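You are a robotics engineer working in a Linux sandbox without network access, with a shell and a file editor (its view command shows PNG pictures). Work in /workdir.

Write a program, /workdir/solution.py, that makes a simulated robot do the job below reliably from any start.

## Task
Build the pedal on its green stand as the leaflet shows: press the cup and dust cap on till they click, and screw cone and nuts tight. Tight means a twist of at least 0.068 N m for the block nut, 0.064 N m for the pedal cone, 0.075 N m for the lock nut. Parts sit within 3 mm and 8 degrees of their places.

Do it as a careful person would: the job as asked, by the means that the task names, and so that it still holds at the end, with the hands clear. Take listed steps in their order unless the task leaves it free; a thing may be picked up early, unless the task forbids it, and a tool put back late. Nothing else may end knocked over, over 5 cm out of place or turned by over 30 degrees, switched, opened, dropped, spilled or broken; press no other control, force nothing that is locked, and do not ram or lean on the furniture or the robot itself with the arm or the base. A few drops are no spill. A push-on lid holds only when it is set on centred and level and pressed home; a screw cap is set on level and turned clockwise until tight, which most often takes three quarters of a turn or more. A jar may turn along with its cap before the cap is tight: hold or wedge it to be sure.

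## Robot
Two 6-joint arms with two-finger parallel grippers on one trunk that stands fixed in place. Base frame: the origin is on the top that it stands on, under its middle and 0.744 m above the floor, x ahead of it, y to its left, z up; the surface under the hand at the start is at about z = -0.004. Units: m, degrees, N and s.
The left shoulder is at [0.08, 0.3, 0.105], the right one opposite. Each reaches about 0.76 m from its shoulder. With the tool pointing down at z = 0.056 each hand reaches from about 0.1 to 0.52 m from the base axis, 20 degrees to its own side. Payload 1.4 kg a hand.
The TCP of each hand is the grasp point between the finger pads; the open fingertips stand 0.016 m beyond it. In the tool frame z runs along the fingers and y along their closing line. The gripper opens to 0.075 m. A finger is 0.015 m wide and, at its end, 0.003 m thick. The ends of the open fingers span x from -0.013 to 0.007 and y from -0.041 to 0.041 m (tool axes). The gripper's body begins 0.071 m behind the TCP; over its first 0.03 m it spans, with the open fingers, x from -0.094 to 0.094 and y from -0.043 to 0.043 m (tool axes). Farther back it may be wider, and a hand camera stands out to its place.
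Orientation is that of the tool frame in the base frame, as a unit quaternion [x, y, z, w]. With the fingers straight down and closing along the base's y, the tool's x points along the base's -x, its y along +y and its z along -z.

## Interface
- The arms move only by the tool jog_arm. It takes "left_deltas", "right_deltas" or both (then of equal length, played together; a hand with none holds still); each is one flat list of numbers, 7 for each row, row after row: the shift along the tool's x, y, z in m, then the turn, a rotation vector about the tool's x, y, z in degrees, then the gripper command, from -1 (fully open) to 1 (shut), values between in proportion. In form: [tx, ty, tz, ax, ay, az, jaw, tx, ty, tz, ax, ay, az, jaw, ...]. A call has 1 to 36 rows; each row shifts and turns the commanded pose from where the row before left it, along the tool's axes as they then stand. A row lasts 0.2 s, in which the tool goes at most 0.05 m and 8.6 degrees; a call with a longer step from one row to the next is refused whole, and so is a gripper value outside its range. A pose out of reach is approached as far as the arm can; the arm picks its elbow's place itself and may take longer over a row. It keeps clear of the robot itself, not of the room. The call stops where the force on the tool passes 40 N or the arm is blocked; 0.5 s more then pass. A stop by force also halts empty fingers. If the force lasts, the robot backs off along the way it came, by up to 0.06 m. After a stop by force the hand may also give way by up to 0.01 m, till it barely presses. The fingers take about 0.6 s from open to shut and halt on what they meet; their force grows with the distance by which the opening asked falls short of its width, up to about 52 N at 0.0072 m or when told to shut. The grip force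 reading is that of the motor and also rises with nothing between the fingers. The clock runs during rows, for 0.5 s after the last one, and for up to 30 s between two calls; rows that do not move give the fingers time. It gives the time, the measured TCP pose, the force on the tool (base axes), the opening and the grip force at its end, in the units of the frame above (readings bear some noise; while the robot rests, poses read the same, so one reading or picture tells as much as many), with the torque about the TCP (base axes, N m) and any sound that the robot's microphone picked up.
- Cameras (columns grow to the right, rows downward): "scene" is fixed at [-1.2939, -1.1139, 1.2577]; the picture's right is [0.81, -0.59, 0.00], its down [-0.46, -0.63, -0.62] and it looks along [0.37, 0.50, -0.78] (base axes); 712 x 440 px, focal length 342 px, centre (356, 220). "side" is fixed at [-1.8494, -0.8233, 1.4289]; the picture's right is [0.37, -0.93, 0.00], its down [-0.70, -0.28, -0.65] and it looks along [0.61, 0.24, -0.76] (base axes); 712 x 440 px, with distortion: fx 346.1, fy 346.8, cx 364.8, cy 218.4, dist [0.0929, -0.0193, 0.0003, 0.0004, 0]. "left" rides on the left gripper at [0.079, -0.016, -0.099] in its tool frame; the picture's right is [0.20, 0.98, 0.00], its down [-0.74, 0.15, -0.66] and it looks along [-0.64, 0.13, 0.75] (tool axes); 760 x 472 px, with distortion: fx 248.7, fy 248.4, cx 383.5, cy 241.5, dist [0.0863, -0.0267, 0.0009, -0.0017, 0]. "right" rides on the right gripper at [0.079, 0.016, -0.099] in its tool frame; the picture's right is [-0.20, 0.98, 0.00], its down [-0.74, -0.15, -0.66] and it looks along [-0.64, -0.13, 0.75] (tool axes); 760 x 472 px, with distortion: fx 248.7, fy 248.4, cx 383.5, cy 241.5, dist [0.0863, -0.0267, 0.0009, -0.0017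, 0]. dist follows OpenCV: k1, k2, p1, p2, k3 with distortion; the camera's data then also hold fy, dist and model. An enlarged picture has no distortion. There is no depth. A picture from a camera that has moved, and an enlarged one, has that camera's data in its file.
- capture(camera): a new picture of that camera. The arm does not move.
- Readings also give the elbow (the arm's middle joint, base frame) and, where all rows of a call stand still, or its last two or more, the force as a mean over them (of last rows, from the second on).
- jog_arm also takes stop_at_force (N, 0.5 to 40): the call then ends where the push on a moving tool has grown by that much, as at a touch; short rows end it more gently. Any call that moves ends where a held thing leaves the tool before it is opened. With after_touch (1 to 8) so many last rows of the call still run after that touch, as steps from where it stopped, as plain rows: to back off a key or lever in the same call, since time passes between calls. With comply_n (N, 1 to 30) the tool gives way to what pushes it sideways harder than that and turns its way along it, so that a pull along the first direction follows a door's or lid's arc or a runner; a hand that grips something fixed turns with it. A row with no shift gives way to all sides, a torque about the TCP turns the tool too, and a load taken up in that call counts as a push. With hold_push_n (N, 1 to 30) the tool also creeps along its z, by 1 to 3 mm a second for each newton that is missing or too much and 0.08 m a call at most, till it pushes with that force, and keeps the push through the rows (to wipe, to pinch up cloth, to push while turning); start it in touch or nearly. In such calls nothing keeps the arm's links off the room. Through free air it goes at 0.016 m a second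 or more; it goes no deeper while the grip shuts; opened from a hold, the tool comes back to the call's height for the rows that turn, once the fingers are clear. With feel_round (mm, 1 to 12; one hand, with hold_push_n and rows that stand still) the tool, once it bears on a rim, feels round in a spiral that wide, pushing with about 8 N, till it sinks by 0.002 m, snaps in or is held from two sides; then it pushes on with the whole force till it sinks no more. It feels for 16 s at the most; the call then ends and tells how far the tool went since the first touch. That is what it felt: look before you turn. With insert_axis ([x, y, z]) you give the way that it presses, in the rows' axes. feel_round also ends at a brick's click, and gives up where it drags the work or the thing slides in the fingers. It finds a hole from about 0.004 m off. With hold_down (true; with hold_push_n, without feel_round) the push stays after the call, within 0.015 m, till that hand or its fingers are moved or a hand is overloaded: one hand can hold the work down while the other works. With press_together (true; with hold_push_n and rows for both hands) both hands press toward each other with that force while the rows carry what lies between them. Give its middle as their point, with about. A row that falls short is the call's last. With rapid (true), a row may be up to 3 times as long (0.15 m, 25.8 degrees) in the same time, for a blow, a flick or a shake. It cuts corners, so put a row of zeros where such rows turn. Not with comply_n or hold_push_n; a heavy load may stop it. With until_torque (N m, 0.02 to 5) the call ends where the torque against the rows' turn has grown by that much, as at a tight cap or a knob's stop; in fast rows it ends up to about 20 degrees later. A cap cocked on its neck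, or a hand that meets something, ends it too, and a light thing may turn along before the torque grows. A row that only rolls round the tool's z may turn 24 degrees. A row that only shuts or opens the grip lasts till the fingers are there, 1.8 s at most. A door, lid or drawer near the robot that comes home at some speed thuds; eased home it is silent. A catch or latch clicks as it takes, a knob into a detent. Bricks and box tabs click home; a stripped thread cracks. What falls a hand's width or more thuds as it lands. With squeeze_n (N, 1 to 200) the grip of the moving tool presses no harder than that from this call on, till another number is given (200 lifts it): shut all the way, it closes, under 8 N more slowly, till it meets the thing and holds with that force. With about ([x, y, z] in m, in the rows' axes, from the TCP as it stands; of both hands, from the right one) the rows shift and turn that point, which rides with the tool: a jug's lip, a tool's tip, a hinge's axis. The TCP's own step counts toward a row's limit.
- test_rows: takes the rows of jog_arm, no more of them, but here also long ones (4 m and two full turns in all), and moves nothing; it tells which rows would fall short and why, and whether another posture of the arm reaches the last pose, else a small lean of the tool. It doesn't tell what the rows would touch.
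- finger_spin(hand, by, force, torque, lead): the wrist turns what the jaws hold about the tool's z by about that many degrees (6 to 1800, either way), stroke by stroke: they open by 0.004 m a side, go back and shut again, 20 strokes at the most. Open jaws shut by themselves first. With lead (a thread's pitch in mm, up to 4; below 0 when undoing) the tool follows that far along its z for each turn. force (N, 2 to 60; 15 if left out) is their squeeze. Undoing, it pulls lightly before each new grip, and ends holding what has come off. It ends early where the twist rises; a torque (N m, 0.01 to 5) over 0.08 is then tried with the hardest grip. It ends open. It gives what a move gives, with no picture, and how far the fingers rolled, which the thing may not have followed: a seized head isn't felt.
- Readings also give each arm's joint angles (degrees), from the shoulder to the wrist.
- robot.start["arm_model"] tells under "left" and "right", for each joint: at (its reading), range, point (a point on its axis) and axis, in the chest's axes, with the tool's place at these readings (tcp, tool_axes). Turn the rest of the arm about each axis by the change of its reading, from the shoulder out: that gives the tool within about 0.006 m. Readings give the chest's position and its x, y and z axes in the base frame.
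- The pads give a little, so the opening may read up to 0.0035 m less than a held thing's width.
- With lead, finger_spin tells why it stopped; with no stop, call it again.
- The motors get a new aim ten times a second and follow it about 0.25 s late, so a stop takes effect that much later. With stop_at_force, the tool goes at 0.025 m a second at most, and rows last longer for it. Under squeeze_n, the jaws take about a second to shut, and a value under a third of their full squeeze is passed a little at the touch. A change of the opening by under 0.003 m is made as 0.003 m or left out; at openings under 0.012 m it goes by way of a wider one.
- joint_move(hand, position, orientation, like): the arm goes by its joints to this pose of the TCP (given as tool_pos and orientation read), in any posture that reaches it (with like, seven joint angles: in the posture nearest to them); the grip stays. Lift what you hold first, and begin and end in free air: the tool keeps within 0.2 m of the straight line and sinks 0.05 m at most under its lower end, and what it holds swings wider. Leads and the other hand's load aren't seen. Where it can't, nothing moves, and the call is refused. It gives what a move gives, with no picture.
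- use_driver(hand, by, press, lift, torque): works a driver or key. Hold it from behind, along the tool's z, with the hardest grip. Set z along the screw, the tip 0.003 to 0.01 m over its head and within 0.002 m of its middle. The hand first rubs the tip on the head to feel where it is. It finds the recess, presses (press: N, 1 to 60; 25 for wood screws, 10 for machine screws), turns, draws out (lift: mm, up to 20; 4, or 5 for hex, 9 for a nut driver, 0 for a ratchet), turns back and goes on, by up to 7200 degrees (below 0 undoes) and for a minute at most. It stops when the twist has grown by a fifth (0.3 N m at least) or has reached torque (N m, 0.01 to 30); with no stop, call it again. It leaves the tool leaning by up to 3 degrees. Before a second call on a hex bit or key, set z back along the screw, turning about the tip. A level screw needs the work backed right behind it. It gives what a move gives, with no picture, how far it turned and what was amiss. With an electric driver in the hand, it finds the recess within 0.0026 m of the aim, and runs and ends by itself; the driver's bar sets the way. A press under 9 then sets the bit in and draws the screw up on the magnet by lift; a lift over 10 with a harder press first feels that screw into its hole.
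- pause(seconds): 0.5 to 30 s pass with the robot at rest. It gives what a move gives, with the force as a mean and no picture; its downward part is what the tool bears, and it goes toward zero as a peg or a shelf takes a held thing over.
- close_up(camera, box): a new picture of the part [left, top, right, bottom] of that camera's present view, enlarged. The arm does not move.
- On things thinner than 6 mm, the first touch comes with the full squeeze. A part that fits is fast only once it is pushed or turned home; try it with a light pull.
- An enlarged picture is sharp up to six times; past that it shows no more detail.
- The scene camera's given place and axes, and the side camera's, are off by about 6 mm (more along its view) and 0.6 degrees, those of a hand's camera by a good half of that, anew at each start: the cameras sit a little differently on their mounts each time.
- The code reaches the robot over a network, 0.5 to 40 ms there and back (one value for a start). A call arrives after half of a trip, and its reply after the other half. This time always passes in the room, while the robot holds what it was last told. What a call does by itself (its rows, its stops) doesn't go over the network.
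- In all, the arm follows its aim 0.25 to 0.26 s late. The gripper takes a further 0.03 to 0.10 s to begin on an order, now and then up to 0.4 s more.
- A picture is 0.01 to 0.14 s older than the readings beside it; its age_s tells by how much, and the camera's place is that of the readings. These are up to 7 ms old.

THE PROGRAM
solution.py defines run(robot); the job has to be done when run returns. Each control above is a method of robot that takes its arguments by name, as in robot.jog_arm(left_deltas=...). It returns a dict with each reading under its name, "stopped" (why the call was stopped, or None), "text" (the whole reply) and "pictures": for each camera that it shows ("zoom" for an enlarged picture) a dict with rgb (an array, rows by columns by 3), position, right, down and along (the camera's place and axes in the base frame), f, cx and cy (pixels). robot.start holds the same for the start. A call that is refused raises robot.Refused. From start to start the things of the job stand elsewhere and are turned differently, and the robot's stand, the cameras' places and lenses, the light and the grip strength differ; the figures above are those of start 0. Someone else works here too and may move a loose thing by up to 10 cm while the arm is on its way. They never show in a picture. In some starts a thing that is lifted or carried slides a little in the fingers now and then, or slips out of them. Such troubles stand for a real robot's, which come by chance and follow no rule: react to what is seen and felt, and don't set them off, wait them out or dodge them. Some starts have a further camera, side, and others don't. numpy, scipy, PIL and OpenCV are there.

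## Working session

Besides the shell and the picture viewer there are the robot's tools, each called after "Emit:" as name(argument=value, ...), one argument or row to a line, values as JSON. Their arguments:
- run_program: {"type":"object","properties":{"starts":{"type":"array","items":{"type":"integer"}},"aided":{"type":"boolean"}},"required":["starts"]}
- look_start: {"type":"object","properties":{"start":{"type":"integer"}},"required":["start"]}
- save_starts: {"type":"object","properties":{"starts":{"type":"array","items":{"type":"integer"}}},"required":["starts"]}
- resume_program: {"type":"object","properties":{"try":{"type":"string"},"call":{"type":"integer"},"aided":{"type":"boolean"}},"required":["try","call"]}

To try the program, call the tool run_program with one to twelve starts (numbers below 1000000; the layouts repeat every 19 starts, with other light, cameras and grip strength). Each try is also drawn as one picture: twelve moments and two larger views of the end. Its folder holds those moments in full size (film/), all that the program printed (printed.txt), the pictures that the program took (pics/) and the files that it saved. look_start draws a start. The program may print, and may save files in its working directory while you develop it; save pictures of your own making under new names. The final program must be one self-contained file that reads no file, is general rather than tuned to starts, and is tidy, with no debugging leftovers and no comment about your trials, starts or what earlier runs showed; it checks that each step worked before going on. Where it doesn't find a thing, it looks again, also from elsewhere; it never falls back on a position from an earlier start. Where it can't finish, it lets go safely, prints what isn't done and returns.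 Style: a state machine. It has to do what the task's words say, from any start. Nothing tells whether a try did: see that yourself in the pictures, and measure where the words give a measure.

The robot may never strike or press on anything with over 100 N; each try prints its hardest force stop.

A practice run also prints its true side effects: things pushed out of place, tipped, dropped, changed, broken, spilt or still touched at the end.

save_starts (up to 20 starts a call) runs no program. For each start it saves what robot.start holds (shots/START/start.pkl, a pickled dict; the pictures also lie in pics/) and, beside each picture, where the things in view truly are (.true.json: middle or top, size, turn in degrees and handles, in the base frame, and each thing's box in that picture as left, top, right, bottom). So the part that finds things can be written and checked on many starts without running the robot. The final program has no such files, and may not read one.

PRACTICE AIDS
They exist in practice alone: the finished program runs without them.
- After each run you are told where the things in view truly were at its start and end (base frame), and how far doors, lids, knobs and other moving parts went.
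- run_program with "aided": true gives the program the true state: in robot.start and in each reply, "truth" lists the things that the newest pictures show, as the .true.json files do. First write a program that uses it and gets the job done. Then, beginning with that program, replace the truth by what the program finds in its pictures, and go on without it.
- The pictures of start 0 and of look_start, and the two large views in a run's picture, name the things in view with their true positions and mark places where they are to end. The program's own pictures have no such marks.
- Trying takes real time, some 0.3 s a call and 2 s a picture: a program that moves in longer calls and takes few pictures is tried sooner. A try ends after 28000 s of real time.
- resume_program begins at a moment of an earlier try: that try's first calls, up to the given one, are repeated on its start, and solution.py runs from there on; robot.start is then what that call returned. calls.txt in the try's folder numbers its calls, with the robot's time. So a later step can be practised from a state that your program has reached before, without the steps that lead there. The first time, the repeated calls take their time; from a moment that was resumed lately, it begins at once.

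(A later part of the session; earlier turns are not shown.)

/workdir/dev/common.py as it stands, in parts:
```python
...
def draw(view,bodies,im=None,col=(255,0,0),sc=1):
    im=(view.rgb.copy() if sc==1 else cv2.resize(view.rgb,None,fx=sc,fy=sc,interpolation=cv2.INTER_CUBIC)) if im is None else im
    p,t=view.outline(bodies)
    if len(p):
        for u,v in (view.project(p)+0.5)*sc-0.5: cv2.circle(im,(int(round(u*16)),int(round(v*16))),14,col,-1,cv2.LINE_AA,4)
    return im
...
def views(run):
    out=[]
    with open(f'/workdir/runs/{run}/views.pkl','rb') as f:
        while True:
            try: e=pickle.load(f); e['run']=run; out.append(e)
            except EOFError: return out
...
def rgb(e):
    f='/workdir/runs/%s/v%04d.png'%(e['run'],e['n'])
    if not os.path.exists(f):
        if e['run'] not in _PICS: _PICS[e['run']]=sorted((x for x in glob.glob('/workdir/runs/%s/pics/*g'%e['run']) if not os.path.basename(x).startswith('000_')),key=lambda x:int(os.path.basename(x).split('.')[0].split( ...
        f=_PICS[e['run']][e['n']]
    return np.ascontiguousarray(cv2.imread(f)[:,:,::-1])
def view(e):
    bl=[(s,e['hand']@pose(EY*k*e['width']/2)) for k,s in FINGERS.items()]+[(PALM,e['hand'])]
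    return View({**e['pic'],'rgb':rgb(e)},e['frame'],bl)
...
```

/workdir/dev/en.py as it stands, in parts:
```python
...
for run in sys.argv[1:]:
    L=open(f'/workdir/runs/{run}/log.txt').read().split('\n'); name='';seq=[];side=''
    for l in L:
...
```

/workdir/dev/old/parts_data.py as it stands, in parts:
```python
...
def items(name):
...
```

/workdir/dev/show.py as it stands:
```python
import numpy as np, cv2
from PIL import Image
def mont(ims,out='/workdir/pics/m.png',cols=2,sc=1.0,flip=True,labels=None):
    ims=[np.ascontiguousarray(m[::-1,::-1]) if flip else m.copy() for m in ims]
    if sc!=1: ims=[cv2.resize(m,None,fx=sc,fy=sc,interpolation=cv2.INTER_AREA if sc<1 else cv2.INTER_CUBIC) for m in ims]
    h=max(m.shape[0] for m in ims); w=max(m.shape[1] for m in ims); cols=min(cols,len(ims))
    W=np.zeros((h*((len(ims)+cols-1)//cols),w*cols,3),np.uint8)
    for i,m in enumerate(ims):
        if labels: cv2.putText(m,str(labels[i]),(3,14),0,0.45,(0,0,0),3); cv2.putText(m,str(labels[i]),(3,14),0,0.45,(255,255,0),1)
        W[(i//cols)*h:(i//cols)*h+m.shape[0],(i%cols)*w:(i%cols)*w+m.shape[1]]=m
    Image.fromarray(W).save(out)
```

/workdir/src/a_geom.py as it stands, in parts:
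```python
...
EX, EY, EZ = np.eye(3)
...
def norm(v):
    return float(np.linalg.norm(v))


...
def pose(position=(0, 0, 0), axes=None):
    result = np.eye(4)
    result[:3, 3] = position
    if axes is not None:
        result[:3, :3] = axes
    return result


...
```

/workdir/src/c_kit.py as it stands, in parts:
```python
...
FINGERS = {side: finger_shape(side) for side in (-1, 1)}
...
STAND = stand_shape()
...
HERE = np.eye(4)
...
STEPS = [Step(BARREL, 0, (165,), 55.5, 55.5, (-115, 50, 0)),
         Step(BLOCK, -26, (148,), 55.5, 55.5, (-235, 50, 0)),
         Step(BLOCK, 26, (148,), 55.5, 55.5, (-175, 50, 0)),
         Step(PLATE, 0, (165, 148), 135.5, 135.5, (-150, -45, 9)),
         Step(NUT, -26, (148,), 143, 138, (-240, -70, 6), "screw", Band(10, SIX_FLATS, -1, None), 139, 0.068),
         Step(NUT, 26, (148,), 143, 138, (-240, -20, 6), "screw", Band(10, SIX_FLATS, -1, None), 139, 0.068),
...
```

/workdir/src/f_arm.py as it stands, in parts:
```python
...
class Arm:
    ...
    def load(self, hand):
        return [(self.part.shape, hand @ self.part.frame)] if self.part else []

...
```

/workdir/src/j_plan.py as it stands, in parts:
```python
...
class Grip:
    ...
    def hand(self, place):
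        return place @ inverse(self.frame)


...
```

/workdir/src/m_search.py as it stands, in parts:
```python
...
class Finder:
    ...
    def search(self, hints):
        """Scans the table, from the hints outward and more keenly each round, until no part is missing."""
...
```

```bash
cd /workdir && cat dev/ov.py; cat dev/common.py | head -50; python3 - <<'E'
import pickle
f=open('runs/019_start14/views.pkl','rb'); V=[]
try:
    while 1: V.append(pickle.load(f))
except EOFError: pass
e=V[280]; print(e['n'],[t for t in e['truth'] if 'tread' in str(t) or 'stand' in str(t)])
E
ls runs/019_start14/pics | sed -n '1,6p;$p'; ls runs/019_start14/pics/*.png | wc -l; du -sh runs; df -h . | tail -1
```

```text
"""overlay: ov.py run n n n ... [-raw] [-c cols]"""
from common import *
KINDS={s.kind.name:s.kind for s in STEPS}
def overlay(e,raw=False,hands=True):
    v=view(e); im=v.rgb.copy()
    if raw: return im
    im=draw(v,[(STAND,HERE)],im,(0,255,255))
    for name,F,held in e['parts']:
        if F is not None: im=draw(v,[(KINDS[name].shape,F)],im,(255,0,0) if held else (255,0,255))
    if hands:
        v.blockers=[]
        for hand,w,mount,pts in e['arms']:
            im=draw(v,[(s,hand@pose(EY*k*w/2)) for k,s in FINGERS.items()],im,(255,255,0))
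    return im
if __name__=='__main__':
    a=sys.argv[2:]; raw='-raw' in a; cols=2; sc=1
    for x in a:
        if x.startswith('-c'): cols=int(x[2:])
        if x.startswith('-s'): sc=float(x[2:])
    V={e['n']:e for e in views(sys.argv[1])}
    ims=[]
    for n in [int(x) for x in a if x[0]!='-']:
        im=np.ascontiguousarray(overlay(V[n],raw)[::-1,::-1]); im=cv2.resize(im,(int(760*sc),int(472*sc)),interpolation=cv2.INTER_AREA); cv2.putText(im,'%d %s'%(n,V[n]['side'][0]),(4,16),0,.55,(255,60,60),2); ims.append(im)
    while len(ims)%cols: ims.append(0*ims[0])
    cv2.imwrite('/workdir/pics/m.png',np.vstack([np.hstack(ims[i:i+cols]) for i in range(0,len(ims),cols)])[:,:,::-1])
import sys,pickle,time; sys.path.insert(0,'/workdir/src')
import glob,os; exec("from %s import *"%os.path.basename(sorted(glob.glob("/workdir/src/[a-z]_*.py"))[-1])[:-3])
from show import mont
np.set_printoptions(precision=2,suppress=True,linewidth=170)
def camframe(p):
    R=Rotation.from_matrix(np.c_[p['right'],p['down'],p['along']]).as_matrix(); return pose(p['position'],R)
def draw(view,bodies,im=None,col=(255,0,0),sc=1):
    im=(view.rgb.copy() if sc==1 else cv2.resize(view.rgb,None,fx=sc,fy=sc,interpolation=cv2.INTER_CUBIC)) if im is None else im
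    p,t=view.outline(bodies)
    if len(p):
        for u,v in (view.project(p)+0.5)*sc-0.5: cv2.circle(im,(int(round(u*16)),int(round(v*16))),14,col,-1,cv2.LINE_AA,4)
    return im
def truthpose(t):
    return pose([*t['centre'][:2],t['foot_top_z'][0]],rotation(EZ*t['yaw']*DEG))
def views(run):
    out=[]
    with open(f'/workdir/runs/{run}/views.pkl','rb') as f:
        while True:
            try: e=pickle.load(f); e['run']=run; out.append(e)
            except EOFError: return out
_PICS={}
def rgb(e):
    f='/workdir/runs/%s/v%04d.png'%(e['run'],e['n'])
    if not os.path.exists(f):
        if e['run'] not in _PICS: _PICS[e['run']]=sorted((x for x in glob.glob('/workdir/runs/%s/pics/*g'%e['run']) if not os.path.basename(x).startswith('000_')),key=lambda x:int(os.path.basename(x).split('.')[0].split('_')[0]))
        f=_PICS[e['run']][e['n']]
    return np.ascontiguousarray(cv2.imread(f)[:,:,::-1])
def view(e):
    bl=[(s,e['hand']@pose(EY*k*e['width']/2)) for k,s in FINGERS.items()]+[(PALM,e['hand'])]
    return View({**e['pic'],'rgb':rgb(e)},e['frame'],bl)
def crop(im,c,r,size=240):
    M=np.array([[size/2/r,0,size/2-c[0]*size/2/r],[0,size/2/r,size/2-c[1]*size/2/r]]); return cv2.warpAffine(im,M,(size,size),flags=cv2.INTER_CUBIC)
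287 [{'name': 'tread block', 'centre': [0.37, 0.139, 0.197], 'size': [0.024, 0.024, 0.08], 'yaw': 130.0, 'tilt': 3, 'foot_top_z': [0.156, 0.238]}, {'name': 'tread block', 'centre': [0.633, 0.121, 0.011], 'size': [0.024, 0.024, 0.08], 'yaw': 30.0, 'tilt': 90, 'foot_top_z': [-0.003, 0.025]}, {'name': 'pedal stand', 'centre': [0.357, 0.117, 0.092], 'size': [0.11, 0.08, 0.165], 'yaw': -143.0, 'tilt': 0, 'foot_top_z': [0.009, 0.174]}]
000_left.json
000_left.png
000_right.json
000_right.png
000_scene.json
000_scene.png
941_left.png
427
4.3G	runs
/dev/vda        252G  5.7G   76G   8% /
```

```bash
cd /workdir && cat > dev/tr.py <<'E'
"""tr.py RUN from to name [-a]: log lines between two views, with the truth (stand frame) of the named thing nearest the estimate"""
import sys,re,pickle,numpy as np
run,a,b,name=sys.argv[1],int(sys.argv[2]),int(sys.argv[3]),sys.argv[4]
f=open(f'/workdir/runs/{run}/views.pkl','rb'); V={}; S=None
try:
    while 1:
        e=pickle.load(f); S=next((t for t in e['truth'] or [] if t['name']=='pedal stand'),S); e['S']=S; V[e['n']]=e
except EOFError: pass
def truth(e):
    S=e['S']; y=np.radians(S['yaw']); R=np.array([[np.cos(y),np.sin(y),0],[-np.sin(y),np.cos(y),0],[0,0,1]]); o=np.array([*S['centre'][:2],S['foot_top_z'][0]])
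    T=[(R@(np.array(t['centre'])-o)*1e3,t) for t in e['truth'] if name in t['name'] and 'board' not in t['name']]
    if not T: return ''
    p,t=min(T,key=lambda x:np.linalg.norm(x[0]-e['hand'][:3,3]*1e3)) if not any(h for _,_,h in e['parts']) else max(T,key=lambda x:x[0][2])
    return ' T(%.0f %.0f foot %.0f tilt %d yaw %d)'%(*p[:2],(t['foot_top_z'][0]-o[2])*1e3,t.get('tilt',0),(t['yaw']-S['yaw']+180)%360-180)
n=-1; sc=''
for l in open(f'/workdir/runs/{run}/log.txt'):
    m=re.match(r' +(pedal|part|slid\?|patch|peg|again|sight) +(\d+) (\w)',l); k=re.search(r' p(\d+)\]',l)
    if m: n=int(m[2])
    if k: n=int(k[1])
    if not a<=n<=b or 'crept' in l: continue
    l=re.sub(r'in hand.*','',l.rstrip()); l=re.sub(r'(\d\.\d)\d+(?![\d/])',r'\1',l) if not re.search('grasp|hold|shut|turned|push',l) else re.sub(r'(\d\.\d{4})\d+',r'\1',l); l=re.sub(r' +',' ',l).replace('[ ','[').replace(' ]',']')
    if m and m[1] in('pedal','part','slid?') and '-a' not in sys.argv:
        if m[1]!='pedal': sc+=' %s%s%s:%s'%(m[2],m[3],'?'*(m[1]!='part'),l.split()[3].split('/')[0][1:])
        continue
    if l.startswith(' at'): print(sc+l+truth(V[n]) if n in V else sc+l); sc=''
    else: print(sc+('\n' if sc else '')+l+(truth(V[n]) if m and n in V else '')); sc=''
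E
python3 dev/tr.py 019_start14 250 310 tread
```

```text
[517 1329s 1777w 373c p250] == NEXT_STEP barrel
[517 1329s 1777w 373c p250] == DECIDE tread block
[517 1329s 1777w 373c p250] == PICK tread block
 250l:.58 251l:.55 252l:.58 253l:.58 254l:.57
 grasp left [-0.54 -1.16 0.68 0.27 -0.64 -1.24] width 0.0221 0.023 31.5
 255l:.57
 hold True 0.0221 [43.83 -0.47 73.45] [-0.57 0.01 -0.82]
[544 1372s 1817w 380c p256] == PUT_ON tread block
 256l:.64
 hold True 0.0221 [41.39 0.13 75.93] [-0.56 0.01 -0.83]
 257l:.60 258r:.40 at [-26.6 3.5 171.9] lean [0.4 -0.9] yaw 0.2  T(-26 1 foot 172 tilt 1 yaw -92)
 259l:.43 259l?:.72 260r:.19 at [-29.7 13.9 149.0] lean [1.1 -1.5] yaw -4.3  T(-28 3 foot 159 tilt 2 yaw -92)
 261l:.72 262r:.22 at [-28.8 5.9 157.8] lean [0.6 -0.5] yaw 0.3  T(-27 -5 foot 168 tilt 1 yaw -88)
 263l:.70 264r:.17 at [-28.4 0.9 151.1] lean [1.1 0.5] yaw -1.9  T(-26 -10 foot 162 tilt 1 yaw -89)
 265l:.71 266r:.17 at [-23.7 1.5 149.1] lean [0.0 0.6] yaw -2.0  T(-23 -9 foot 160 tilt 1 yaw -90)
 267l:.71 268r:.16 at [-27.8 0.5 149.7] lean [1.0 1.1] yaw -2.0  T(-26 -10 foot 161 tilt 1 yaw -89)
 269l:.72 270r:.11 at [-25.9 0.5 149.5] lean [0.2 1.2] yaw -0.9  T(-25 -10 foot 161 tilt 1 yaw -88)
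 271l:.72 272r:.11 at [-25.8 0.5 149.5] lean [0.1 1.2] yaw -0.8  T(-25 -10 foot 161 tilt 1 yaw -88)
 273l:.71 274r:.10 at [-25.7 0.6 149.5] lean [0.1 1.3] yaw -0.8  T(-24 -11 foot 161 tilt 1 yaw -88)
 275l:.70 276r:.10 at [-26.5 0.5 149.5] lean [0.4 1.4] yaw -1.3  T(-25 -10 foot 161 tilt 1 yaw -89)
 entering
 277l:.70 278r:.11 at [-24.7 -2.3 144.3] lean [0.0 2.3] yaw -1.4  T(-24 -12 foot 156 tilt 0 yaw -89)
 entering
 279l:.69 280r:.12 at [-25.4 -1.2 144.7] lean [0.1 2.3] yaw -1.4  T(-24 -11 foot 156 tilt 0 yaw -89)
 entered True
 281l:.71 282r:.12 at [-24.3 2.7 137.3] lean [0.5 -1.8] yaw -0.1  T(-22 -11 foot 147 tilt 4 yaw -88)
 283l:.70 284r:.17 at [-24.2 2.6 137.3] lean [-0.0 -1.1] yaw -0.2  T(-23 -10 foot 147 tilt 3 yaw -88)
 285l:.70 286r:.20 at [-24.3 2.8 137.4] lean [-0.0 -1.2] yaw -0.2  T(-23 -10 foot 147 tilt 3 yaw -88)
 287l:.70 288r:.06 at [-24.4 3.1 137.3] lean [-0.1 -1.1] yaw 0.2  T(-24 -10 foot 147 tilt 3 yaw -87)
 289l:.70 290r:.22 at [-24.6 3.1 137.4] lean [-0.1 -1.2] yaw 0.2  T(-24 -10 foot 147 tilt 3 yaw -87)
 291l:.71 292r:.08 at [-24.7 3.5 137.4] lean [0.1 -1.4] yaw -0.0  T(-24 -10 foot 147 tilt 4 yaw -87)
 !! 641 jog_arm {'heard': 'thud'}
[642 1457s 1966w 390c p293] == CHECK tread block
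 released
 293l:.16 294r:.32 at [-26. 0. 55.5] lean [0. 0.] yaw -0.0  T(-79 -81 foot 0 tilt 90 yaw -150)
 295l:.20 296r:.32 at [-26. 0. 58.5] lean [0. 0.] yaw -0.0  T(-79 -81 foot 0 tilt 90 yaw -150)
 297l:.30 298r:.31 at [-26. 0. 61.5] lean [0. 0.] yaw -0.0  T(-79 -81 foot 0 tilt 90 yaw -150)
 299l:.30 300r:.32 at [-26. 0. 64.5] lean [0. 0.] yaw -0.0  T(-79 -81 foot 0 tilt 90 yaw -150)
 301l:.22 302r:.32 at [-26. 0. 67.5] lean [0. 0.] yaw -0.0  T(-79 -81 foot 0 tilt 90 yaw -150)
 303l:.23 304r:.39 at [-25.9 -0.2 71.9] lean [-3.2 -1.2] yaw 68.3  T(-79 -81 foot 0 tilt 90 yaw -150)
[654 1457s 1982w 393c p305] == PICK tread block
 305r:.10 306r:.24
[658 1478s 2018w 401c p307] SETBACK PICK Setback('the tread block is not where it was')
[658 1478s 2018w 401c p307] == RECOVER tread block
[662 1483s 2022w 401c p307] == DECIDE tread block
[662 1483s 2022w 401c p307] == FIND tread block
 released
 at [-26. 0. 55.5] lean [0. 0.] yaw 0.0  T(-79 -81 foot 0 tilt 90 yaw -150)
 at [-26. 0. 58.5] lean [0. 0.] yaw 0.0  T(-79 -81 foot 0 tilt 90 yaw -150)
 at [-26. 0. 61.5] lean [0. 0.] yaw 0.0  T(-79 -81 foot 0 tilt 90 yaw -150)
 at [-26. 0. 64.5] lean [0. 0.] yaw 0.0  T(-79 -81 foot 0 tilt 90 yaw -150)
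 307r:.19 at [-26. 0. 67.5] lean [0. 0.] yaw 0.0  T(-79 -81 foot 0 tilt 90 yaw -150)
 308r:.31 at [-26. 0. 70.5] lean [0. 0.] yaw 0.0  T(-79 -81 foot 0 tilt 90 yaw -150)
 309r:.18 at [-26. 0. 73.5] lean [0. 0.] yaw 0.0  T(-79 -81 foot 0 tilt 90 yaw -150)
 310l:.27 at [-26. 0. 55.5] lean [0. 0.] yaw 0.0  T(-79 -81 foot 0 tilt 90 yaw -150)
```

```bash
cd /workdir && grep -A9 "part  257" runs/019_start14/log.txt | cut -c1-200; grep -A6 "slid? 259" runs/019_start14/log.txt | tail -3| cut -c1-200; cd dev && python3 ov.py 019_start14 257 258 259 260 -s0.8
```

```text
   part  257 left 0.60/146 [ 0.2  0.4 -0. ]
   pedal 258 right 0.74/247 [ 0.6 -1.4 -1.1]
   part  258 right 0.40/100 [ 4.1 -2.2  3. ]
   pedal 257 left 0.67/257 [ 1.9 -1.7  0.7]
  at [-26.61   3.52 171.98] lean [ 0.4  -0.95] yaw 0.2 in hand [42.23 -0.15 75.19] [-0.57  0.01 -0.82]
   part  259 left 0.43/111 [-0.1 -0.8 -0.7]
   slid? 259 left 0.72/139 [-0.4  6.2 -8.7]
   pedal 260 right 0.65/236 [-0.1  0.  -0. ]
   part  260 right 0.19/134 [ 0.3  0.3 -0.1]
   pedal 259 left 0.76/278 [ 0.3 -1.2  0.9]
  at [-29.77  13.96 149.07] lean [ 1.16 -1.54] yaw -4.3 in hand [42.02  0.41 86.06] [-0.56  0.   -0.83]
   part  261 left 0.72/134 [-0.   0.3 -0. ]
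   pedal 262 right 0.68/247 [-0.   0.  -0.1]
```

View /workdir/pics/m.png

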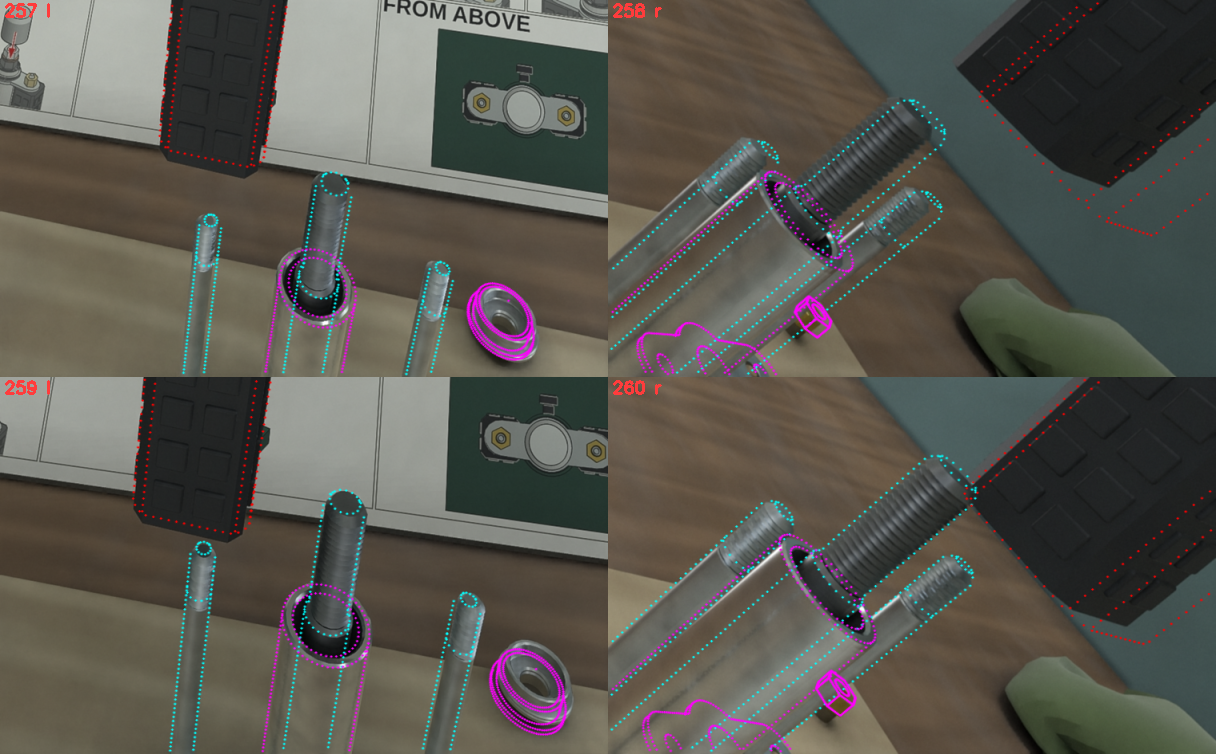

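```bash
cd /workdir && cat > dev/en.py <<'E'
"""en.py RUNGLOB [kind]: per put_on: error of the estimate just before each entry, scores, outcome"""
import sys,re,pickle,glob,numpy as np
TN={'barrel':'barrel','tread block':'tread','end plate':'end plate','block nut':'block nut','cup':'pedal cup','ball cage':'cage','cone':'pedal cone','washer':'washer','lock nut':'lock nut','dust cap':'dust cap'}
def load(d):
    f=open(d+'/views.pkl','rb'); V={}; S=None
    try:
        while 1:
            e=pickle.load(f); S=next((t for t in e['truth'] or [] if t['name']=='pedal stand'),S); e['S']=S; V[e['n']]=e
    except EOFError: return V
def truth(e,name,near):
    S=e['S']
    if not S: return None
    y=np.radians(S['yaw']); R=np.array([[np.cos(y),np.sin(y),0],[-np.sin(y),np.cos(y),0],[0,0,1]]); o=np.array([*S['centre'][:2],S['foot_top_z'][0]])
    T=[(R@(np.array(t['centre'])-o)*1e3-[0,0,t['size'][2]*500],t) for t in e['truth'] if name in t['name'] and 'board' not in t['name']]
    return min(T,key=lambda x:np.linalg.norm(x[0]-near)) if T else None
if __name__=='__main__':
  for d in sorted(glob.glob('/workdir/runs/'+sys.argv[1])):
    V=load(d); out=None; sc={}; last=None; prev=''
    for l in open(d+'/log.txt'):
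        m=re.search(r'p(\d+)\] (== (\w+) (.*)|SETBACK)',l)
        if m:
            if out and '|' in out and (len(sys.argv)<3 or re.search(sys.argv[2],kind)): print(d.split('start')[-1],out,'SETBACK' if m[2]=='SETBACK' else '-> '+last)
            out=None
            if m[3]=='PUT_ON': kind=m[4]; out='%s p%s'%(kind.split()[-1],m[1]); n_ent=0
        m=re.match(r' +(part|slid\?) +(\d+) (\w)\w+ ([\d.]+)',l)
        if m: n=int(m[2]); sc[m[3]]=max(sc.get(m[3],0),float(m[4]))
        if l.startswith('  at') and out:
            p=np.array(re.findall(r'-?[\d.]+(?:e[-+]\d+)?',l)[:3],float); t=truth(V[n],TN[kind],p) if n in V else None
            last='z%.0f %s%s'%(p[2],'/'.join('%s%02d'%(k,v*100) for k,v in sc.items()),' e(%.0f %.0f %.0f)t%d'%(*(p-t[0]),t[1].get('tilt',0)) if t else ''); sc={}; ent=prev=='e'; prev='a'
        if l.startswith('  entering') and out:
            if not ent: out+=' | '+last
            else: out+='+'
            prev='e'
        if 'entered' in l and out: out+=' IN'
        if 'thud' in l and out: out+=' THUD'
E
python3 dev/en.py '019_*' 'block$'
```

```text
0 block p84 | z149 l46/r62 e(-0 1 -1)t1 IN -> z72 l60/r76 e(-1 1 1)t0
0 block p138 | z151 l57/r48 e(2 1 1)t1+ IN -> z70 l60/r56 e(-1 1 -0)t1
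1 block p84 | z150 r62/l67 e(1 8 -3)t1 IN -> z145 r71/l65 e(-1 9 -3)t1
1 block p126 | z151 l41/r51 e(0 1 -1)t1+ IN -> z60 l57/r50 e(-1 -0 -1)t1
1 block p151 | z152 r59/l54 e(1 0 0)t0 IN -> z56 r66/l52 e(1 0 -0)t0
10 block p77 | z150 l47/r55 e(1 0 1)t0 IN -> z67 l60/r69 e(-1 0 -0)t0
10 block p100 | z151 l46/r42 e(1 0 1)t1 IN -> z67 l54/r38 e(0 -1 0)t0
11 block p124 | z150 l56/r14 e(-0 1 -2)t169 IN THUD -> z148 l59/r16 e(6 2 -1)t167
11 block p169 | z151 l68/r72 e(-5 7 -8)t1+ IN THUD -> z139 l69/r68 e(-5 8 -9)t1
14 block p256 | z150 l70/r10 e(-1 11 -11)t1+ IN THUD -> z137 l71/r08 e(-1 13 -11)t4
15 block p83 | z151 r53/l72 e(6 8 -6)t1+ IN -> z141 r64/l71 e(4 7 -7)t2
15 block p274 | z150 l46/r60 e(-1 -0 1)t1 IN -> z68 l55/r50 e(-1 -0 -0)t0
16 block p96 | z151 r37/l44 e(3 5 -3)t2+ IN -> z142 r40/l61 e(5 10 -6)t1
16 block p145 | z150 l56/r27 e(9 -0 2)t2++++ | z149 l55/r28 e(11 1 1)t1++++ | z150 l56/r34 e(7 3 0)t5++++ SETBACK
16 block p219 | z151 l64/r31 e(9 2 -3)t4++++ | z150 l62/r30 e(9 1 -3)t3++++ | z151 l63/r34 e(6 1 -2)t2++++ SETBACK
16 block p276 | z151 l66/r28 e(10 1 -4)t2+ IN -> z150 l62/r37 e(3 -1 2)t3
2 block p89 | z113 r68/l66 e(1 1 -0)t1 IN -> z56 r69/l67 e(1 0 -0)t0
2 block p139 | z150 l45/r61 e(1 1 -0)t1 IN -> z72 l59/r56 e(1 0 -0)t1
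4 block p87 | z150 l63/r62 e(2 -1 0)t1+ IN -> z56 l61/r74 e(0 1 -0)t0
4 block p114 | z151 l45/r69 e(-5 7 -3)t1 IN THUD -> z145 l57/r70 e(-4 6 -3)t1
4 block p259 | z149 l66/r46 e(-1 1 -1)t178++++ | z151 l67/r44 e(8 3 3)t178++++ | z153 l64/r37 e(11 -1 5)t177++++ SETBACK
4 block p342 | z147 l62/r51 e(-7 -0 -5)t179+ IN THUD -> z144 l61/r52 e(-4 1 -5)t177
5 block p96 | z150 l41/r49 e(0 1 0)t3 IN -> z70 l54 e(-0 -2 0)t1
5 block p132 | z149 r51/l17 e(-5 1 -6)t10++++ | z149 r53/l19 e(-3 0 -6)t10+ IN THUD -> z143 r52/l21 e(-7 -0 -6)t6
6 block p194 | z150 r47/l80 e(-1 1 0)t180++++ | z151 r45/l89 e(2 5 -0)t180++++ | z150 r55/l88 e(2 4 -0)t179++++ SETBACK
6 block p269 | z151 r62/l60 e(0 2 1)t179 IN -> z56 r69/l60 e(1 1 -0)t179
6 block p299 | z152 l61/r19 e(-0 -2 2)t169++++ | z155 l69/r23 e(-2 -1 6)t172++++ | z160 l71/r40 e(1 1 12)t176++++ SETBACK
6 block p378 | z150 l69/r42 e(-0 1 7)t180 IN -> z64 l00 e(2 1 8)t180
7 block p94 | z151 l41/r46 e(0 2 1)t1 IN -> z69 l56/r64 e(-0 -0 -0)t0
7 block p122 | z151 l43/r57 e(-0 1 2)t1 IN -> z136 l47/r56 e(0 1 1)t1
```

```bash
cd /workdir && sed -n '1,/^class Fit/p' src/d_view.py; sed -n '/^def best_fit/,$p' src/d_view.py; sed -n '/def edges/,$p' src/b_shape.py | head -75
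```

```text
from c_kit import *


# ---------------------------------------------------------------- pictures

class Camera:
    """A lens at a pose, with the bodies that stand in its way."""

    def __init__(self, picture, frame, blockers=()):
        self.frame = frame
        self.blockers = list(blockers)
        self.focal = np.array([picture["f"], picture.get("fy", picture["f"])], float)
        self.centre = np.array([picture["cx"], picture["cy"]], float) - 0.5
        self.dist = np.array(picture.get("dist", np.zeros(5)), float)
        self.size = np.array(picture["rgb"].shape[1::-1])

    @property
    def eye(self):
        return self.frame[:3, 3]

    def moved(self, frame):
        result = copy.copy(self)
        result.frame, result.blockers = frame @ self.frame, placed(self.blockers, frame)
        return result

    def project(self, points):
        local = apply(inverse(self.frame), np.atleast_2d(points))
        x, y = (local[:, :2] / np.maximum(local[:, 2:], 1e-3)).T
        k1, k2, p1, p2, _ = self.dist
        r2 = np.minimum(x * x + y * y, 3.2)
        radial = 1 + k1 * r2 + k2 * r2 * r2
        bent = np.c_[x * radial + 2 * p1 * x * y + p2 * (r2 + 2 * x * x),
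                     y * radial + 2 * p2 * x * y + p1 * (r2 + 2 * y * y)]
        return np.where((r2 < 3.2)[:, None], bent, np.c_[x, y]) * self.focal + self.centre

    def rays(self, pixels):
        seen = ((np.atleast_2d(pixels) - self.centre) / self.focal).reshape(-1, 1, 2)
        flat = cv2.undistortPoints(seen, np.eye(3), self.dist).reshape(-1, 2)
        return unit(np.c_[flat, np.ones(len(flat))]) @ self.frame[:3, :3].T

    def inside(self, pixels, border=3):
        return ((pixels > border) & (pixels < self.size - 1 - border)).all(axis=1)

    def sees(self, points, border=3):
        return self.inside(self.project(points), border) & ~hidden(points, self.eye, self.blockers, 0.4 * MM)


class View(Camera):
    """One picture and the camera that took it."""
    BINS = 12
    ranging = True  # whether a body's size in the picture may tell its distance

    def __init__(self, picture, frame, blockers=()):
        super().__init__(picture, frame, blockers)
        self.rgb = picture["rgb"]
        r, g, b = cv2.split(np.log(cv2.GaussianBlur(self.rgb.astype(np.float32), (0, 0), 0.9) + 25))
        self.tone = cv2.merge([(r + g + b) / 3, 1.2 * (r - b), 1.2 * (g - (r + b) / 2)])
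        self.slope_u = cv2.Sobel(self.tone, cv2.CV_32F, 1, 0, scale=1 / 8)
        self.slope_v = cv2.Sobel(self.tone, cv2.CV_32F, 0, 1, scale=1 / 8)
        strength = np.sqrt((self.slope_u[::4, ::4] ** 2 + self.slope_v[::4, ::4] ** 2).sum(axis=2))
        self.faint = max(0.012, 2.5 * float(np.percentile(strength, 40)))
        self._maps = {}

    def sample(self, image, pixels):
        return cv2.remap(image, pixels.astype(np.float32), None, cv2.INTER_LINEAR, borderMode=cv2.BORDER_REPLICATE)

    def trace(self, points, tangents):
        """Where edge points show, and the edges' normals there."""
        pixels = self.project(points)
        along = unit(self.project(points + 0.1 * MM * tangents) - pixels)
        return pixels, np.c_[-along[:, 1], along[:, 0]]

    def outline(self, bodies):
        points, tangents = visible_edges(bodies, self.eye, self.blockers)
        keep = self.inside(self.project(points))
        return points[keep], tangents[keep]

    def nearest_edges(self, pixels, normals, reach, stride):
        """For each point, how far along its normal the likeliest edge lies, and how clear it is (0 to 1)."""
        steps = np.arange(-np.ceil(reach) - 1, np.ceil(reach) + 2)
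        grid = pixels[:, None] + steps[None, :, None] * normals[:, None]
        aside = stride * normals[:, None, ::-1] * (1, -1)  # three samples along an edge even out a thread's teeth
        su, sv = (sum(self.sample(slope, grid + k * aside) for k in (-1, 0, 1)) / 3 for slope in (self.slope_u, self.slope_v))
        nu, nv = normals[:, 0, None, None], normals[:, 1, None, None]
        across = ((su * nu + sv * nv) ** 2).sum(axis=2)
        along = ((sv * nu - su * nv) ** 2).sum(axis=2)
        clear = (across / (across + 6 * along + self.faint ** 2))[:, 1:-1]
        height = np.sqrt(across)
        before, here, after = height[:, :-2], height[:, 1:-1], height[:, 2:]
        peak = (here >= before) & (here > after)
        offset = steps[1:-1] + np.where(peak, 0.5 * (before - after) / np.minimum(before - 2 * here + after, -1e-9), 0)
        best = np.argmax(peak * clear * here ** 0.3 * np.exp(-0.7 * (offset / reach) ** 2), axis=1)
        rows = np.arange(len(pixels))
        return offset[rows, best], (peak * clear)[rows, best]

    def edge_maps(self, cell):
        """For each edge direction, how clearly such an edge shows near each cell of the picture."""
        if cell not in self._maps:
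            uu, vv, uv = ((a * b).sum(axis=2) for a, b in ((self.slope_u, self.slope_u), (self.slope_v, self.slope_v),
                                                           (self.slope_u, self.slope_v)))
            maps = []
            for angle in np.arange(self.BINS) * np.pi / self.BINS:
                c, s = float(np.cos(angle)), float(np.sin(angle))
                across = c * c * uu + s * s * vv + 2 * c * s * uv
                clear = across / (across + 6 * (uu + vv - across) + 3 * self.faint ** 2)
                clear = cv2.dilate(cv2.blur(clear, (3, 3)), np.ones((cell + 1 | 1,) * 2, np.uint8))
                maps.append(cv2.GaussianBlur(clear, (0, 0), cell / 2)[::cell, ::cell])
            self._maps[cell] = np.array(maps)
        return self._maps[cell]

    def slide(self, bodies, reach, cell, count=1):
        """The best (score, shift in pixels) pairs for the bodies' outline slid over the picture."""
        points, tangents = self.outline(bodies)
        if len(points) < 10:
            return []
        keep = np.linspace(0, len(points) - 1, min(len(points), 220)).astype(int)
        pixels, normals = self.trace(points[keep], tangents[keep])
        span = int(np.ceil(reach / cell))
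        maps = np.pad(self.edge_maps(cell), ((0, 0), (span, span + 1), (span, span + 1)), constant_values=0.1)
        bins = np.round(np.arctan2(normals[:, 1], normals[:, 0]) * self.BINS / np.pi).astype(int) % self.BINS
        weights = np.bincount(bins // 2, minlength=self.BINS)[bins // 2] ** -0.5
        total = np.zeros((2 * span + 1,) * 2, np.float32)
        for (u, v), k, weight in zip(np.round(pixels / cell).astype(int), bins, weights / weights.sum()):
            total += np.float32(weight) * maps[k, v:v + 2 * span + 1, u:u + 2 * span + 1]
        squares = np.linspace(-1, 1, 2 * span + 1, dtype=np.float32) ** 2
        total -= 0.06 * (squares[:, None] + squares)
        rows, columns = np.nonzero(total >= cv2.dilate(total, np.ones((5, 5), np.uint8)))
        order = np.argsort(-total[rows, columns])[:count]
        return [(float(total[rows[i], columns[i]]), cell * np.array([columns[i] - span, rows[i] - span])) for i in order]


@dataclass(eq=False)
class Fit:
    def edges(self, eye):
        """Points and tangents of the fixed edges and of the round sides' outline as seen from eye."""
        points, tangents = [self.points], [self.tangents]
        for x, r0, z0, r1, z1 in self.cones:
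            to_eye = eye / MM - (x, 0, z0)
            cosine = (r0 + (r1 - r0) * to_eye[2] / (z1 - z0)) / max(norm(to_eye[:2]), 1e-6)
            if abs(cosine) < 1:
                along = self._fractions(np.hypot(r1 - r0, z1 - z0))[:, None]
                for sign in (-1, 1):
                    out = level(heading(to_eye) + sign * np.arccos(cosine))
                    start, end = r0 * out + (x, 0, z0), r1 * out + (x, 0, z1)
                    points.append((start + along * (end - start)) * MM)
                    tangents.append(np.tile(unit(end - start), (len(along), 1)))
        for centre, radius in self.balls:
            axes = upright(eye / MM - centre)
            out = np.array([level(angle) for angle in np.arange(8) * np.pi / 4]) @ axes.T
            points.append((centre + radius * out) * MM)
            tangents.append(np.cross(axes[:, 2], out))
        return np.vstack(points), np.vstack(tangents)

    @cached_property
    def box(self):
        return self.corners.min(axis=0), self.corners.max(axis=0)

    @cached_property
    def middle(self):
        return sum(self.box) / 2

    @cached_property
    def radius(self):
        return float(np.linalg.norm(self.corners - self.middle, axis=1).max())

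    @cached_property
    def bevelled(self):
        """The pieces' planes, with further ones that touch their sharp corners."""
        normals = unit([n for n in itertools.product((-1, 0, 1), repeat=3) if 0 < np.count_nonzero(n) < 3])
        return [np.vstack([planes, np.c_[normals, -(normals @ piece.points.T).max(axis=1)]])
                for planes, piece in zip(self.hulls, self.pieces)]

    @cached_property
    def wires(self):
        """Points along all edges of the convex pieces."""
        spacing, points = np.clip(self.radius / 16, 3 * MM, 15 * MM), [self.corners]
        for hull in self.pieces:
            for face, corners in enumerate(hull.simplices):
                for k, neighbour in enumerate(hull.neighbors[face]):
                    if neighbour > face and hull.equations[face, :3] @ hull.equations[neighbour, :3] < 0.999:
                        start, end = hull.points[np.delete(corners, k)]
                        points.append(np.linspace(start, end, int(norm(end - start) / spacing) + 2)[1:-1])
        points = np.vstack(points)
        return points[np.unique(np.round(2 * points / spacing), axis=0, return_index=True)[1]]

    def hides(self, points, eye, margin):
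        """Which of the points this solid, grown by margin, hides from eye."""
        result = np.zeros(len(points), bool)
        sight = eye - points
        nearest = np.clip(((self.middle - points) * sight).sum(axis=1) / (sight ** 2).sum(axis=1), 0, 1)
        passing = np.linalg.norm(points + nearest[:, None] * sight - self.middle, axis=1) < self.radius + margin
        points = points[passing]
        for hull in self.hulls if len(points) else ():
            near = points @ hull[:, :3].T + hull[:, 3] - margin
            rise = hull[:, :3] @ eye + hull[:, 3] - margin - near
            rise[np.abs(rise) < 1e-12] = 1e-12
            crossing = -near / rise
            enter = np.where(rise < 0, crossing, 0.0).max(axis=1, initial=0.0)
            leave = np.where(rise > 0, crossing, 1.0).min(axis=1, initial=1.0)
            result[passing] |= enter < leave
        return result

    def box_gap(self, points):
        return np.linalg.norm(points - np.clip(points, *self.box), axis=-1)

    def gap(self, points, enough):
        """About the least distance between the points and this solid, or enough if it is more than that."""
        points = points[self.box_gap(points) <= max(enough, 0)]
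```

```bash
cd /workdir && sed -n '/^def hidden/,/^def clear/p' src/b_shape.py | head -40; sed -n '/^class Shape/,/def edges/p' src/b_shape.py; cat > dev/ov.py <<'E'
"""overlay: ov.py run n n [run n ..] [-raw] [-cCOLS] [-sSCALE]"""
from common import *
KINDS={s.kind.name:s.kind for s in STEPS}
def overlay(e,raw=False,hands=True):
    v=view(e); im=v.rgb.copy()
    if '-g' in sys.argv: im=(255*(im/255.)**.5).astype(np.uint8)
    if raw: return im
    im=draw(v,[(STAND,HERE)],im,(0,255,255))
    for name,F,held in e['parts']:
        if F is not None: im=draw(v,[(KINDS[name].shape,F)],im,(255,0,0) if held else (255,0,255))
    if hands:
        v.blockers=[]
        for hand,w,mount,pts in e['arms']:
            im=draw(v,[(s,hand@pose(EY*k*w/2)) for k,s in FINGERS.items()],im,(255,255,0))
    return im
if __name__=='__main__':
    a=sys.argv[1:]; raw='-raw' in a; cols=2; sc=1; ims=[]
    for x in a:
        if x.startswith('-c'): cols=int(x[2:])
        if x.startswith('-s'): sc=float(x[2:])
    for x in a:
        if x[0]=='-': continue
        if not x.isdigit(): run=x; V={e['n']:e for e in views(x)}; continue
        n=int(x); n=min(k for k in V if k>=n)
        im=np.ascontiguousarray(overlay(V[n],raw)[::-1,::-1]); im=cv2.resize(im,(int(760*sc),int(472*sc)),interpolation=cv2.INTER_AREA); cv2.putText(im,'%s %d %s'%(run.split('start')[-1],n,V[n]['side'][0]),(4,16),0,.55,(255,60,60),2); ims.append(im)
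    while len(ims)%cols: ims.append(0*ims[0])
    cv2.imwrite('/workdir/pics/m.png',np.vstack([np.hstack(ims[i:i+cols]) for i in range(0,len(ims),cols)])[:,:,::-1])
E
cd dev; python3 ov.py 019_start4 121 122 019_start11 178 179 019_start1 91 92 -s0.7 -g
```

```text
def hidden(points, eye, bodies, margin):
    """Which of the points the bodies, a list of (shape, pose), hide from eye."""
    result = np.zeros(len(points), bool)
    for shape, frame in bodies:
        back = inverse(frame)
        result |= shape.hides(apply(back, points), apply(back, eye), margin)
    return result


def visible_edges(bodies, eye, blockers=()):
    """Edge points and tangents of the bodies that neither they nor the blockers hide."""
    points, tangents = [], []
    for shape, frame in bodies:
        p, t = shape.edges(apply(inverse(frame), eye))
        points.append(apply(frame, p))
        tangents.append(t @ frame[:3, :3].T)
    points, tangents = np.vstack(points), np.vstack(tangents)
    for group, margin in ((bodies, -0.08 * MM), (blockers, 0.4 * MM)):
        shown = ~hidden(points, eye, group, margin)
        points, tangents = points[shown], tangents[shown]
    return points, tangents


def clearance(bodies, others, enough):
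class Shape:
    """A solid made of convex pieces, with the edges by which it is known in a picture. Sizes in mm."""

    def __init__(self, step):
        self.step = step
        self.points = np.zeros((0, 3))
        self.tangents = np.zeros((0, 3))
        self.cones = []
        self.balls = []
        self.pieces = []
        self.hulls = []
        self.corners = np.zeros((0, 3))

    def _edge(self, points, tangents):
        self.points = np.vstack([self.points, points * MM])
        self.tangents = np.vstack([self.tangents, np.broadcast_to(unit(tangents), points.shape)])
        return self

    def _fractions(self, length, least=1):
        count = max(least, round(length / self.step))
        return (np.arange(count) + 0.5) / count

    def line(self, start, end):
        start, end = np.array(start, float), np.array(end, float)
        return self._edge(start + self._fractions(norm(end - start))[:, None] * (end - start), end - start)

    def ring(self, radius, z, x=0.0, start=0.0, sweep=2 * np.pi):
        angle = start + sweep * self._fractions(sweep * radius, round(2 * sweep))
        c, s = np.cos(angle), np.sin(angle)
        return self._edge(np.c_[x + radius * c, radius * s, z + 0 * c], np.c_[-s, c, 0 * c])

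    def solid(self, corners):
        corners = np.array(corners, float) * MM
        self.pieces.append(ConvexHull(corners))
        self.hulls.append(np.unique(self.pieces[-1].equations.round(7), axis=0))
        self.corners = np.vstack([self.corners, corners])
        return self

    def lathe(self, profile, x=0.0, smooth=()):
        """A round body from (radius, z) pairs, bottom up; at the pairs numbered in smooth no edge shows."""
        angle = np.arange(16) * np.pi / 8
        for i, (radius, z) in enumerate(profile):
            if i not in smooth:
                self.ring(radius, z, x)
        for (r0, z0), (r1, z1) in zip(profile, profile[1:]):
            if z1 > z0:
                self.cones.append((x, r0, z0, r1, z1))
                self.solid([(x + r * np.cos(a), r * np.sin(a), z) for r, z in ((r0, z0), (r1, z1)) for a in angle])
        return self

    def tube(self, inner, outer, low, high):
        self.cones.append((0, outer, low, outer, high))
        for pair in itertools.pairwise(np.linspace(0, 2 * np.pi, 13)):
            self.solid([r * level(angle) + z * EZ for angle in pair for r in (inner + 0.2, outer) for z in (low, high)])
        return self.ring(outer, low).ring(outer, high).ring(inner, high)

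    def ball(self, centre, radius):
        self.balls.append((centre, radius))
        return self.solid(centre + radius * unit([n for n in itertools.product((-1, 0, 1), repeat=3) if any(n)]))

    def prism(self, polygon, low, high, upright_edges=True):
        for a, b in zip(polygon, np.roll(polygon, 1, axis=0)):
            self.line((*a, low), (*b, low)).line((*a, high), (*b, high))
            if upright_edges:
                self.line((*a, low), (*a, high))
        return self.solid([(*p, z) for p in polygon for z in (low, high)])

    def edges(self, eye):
```

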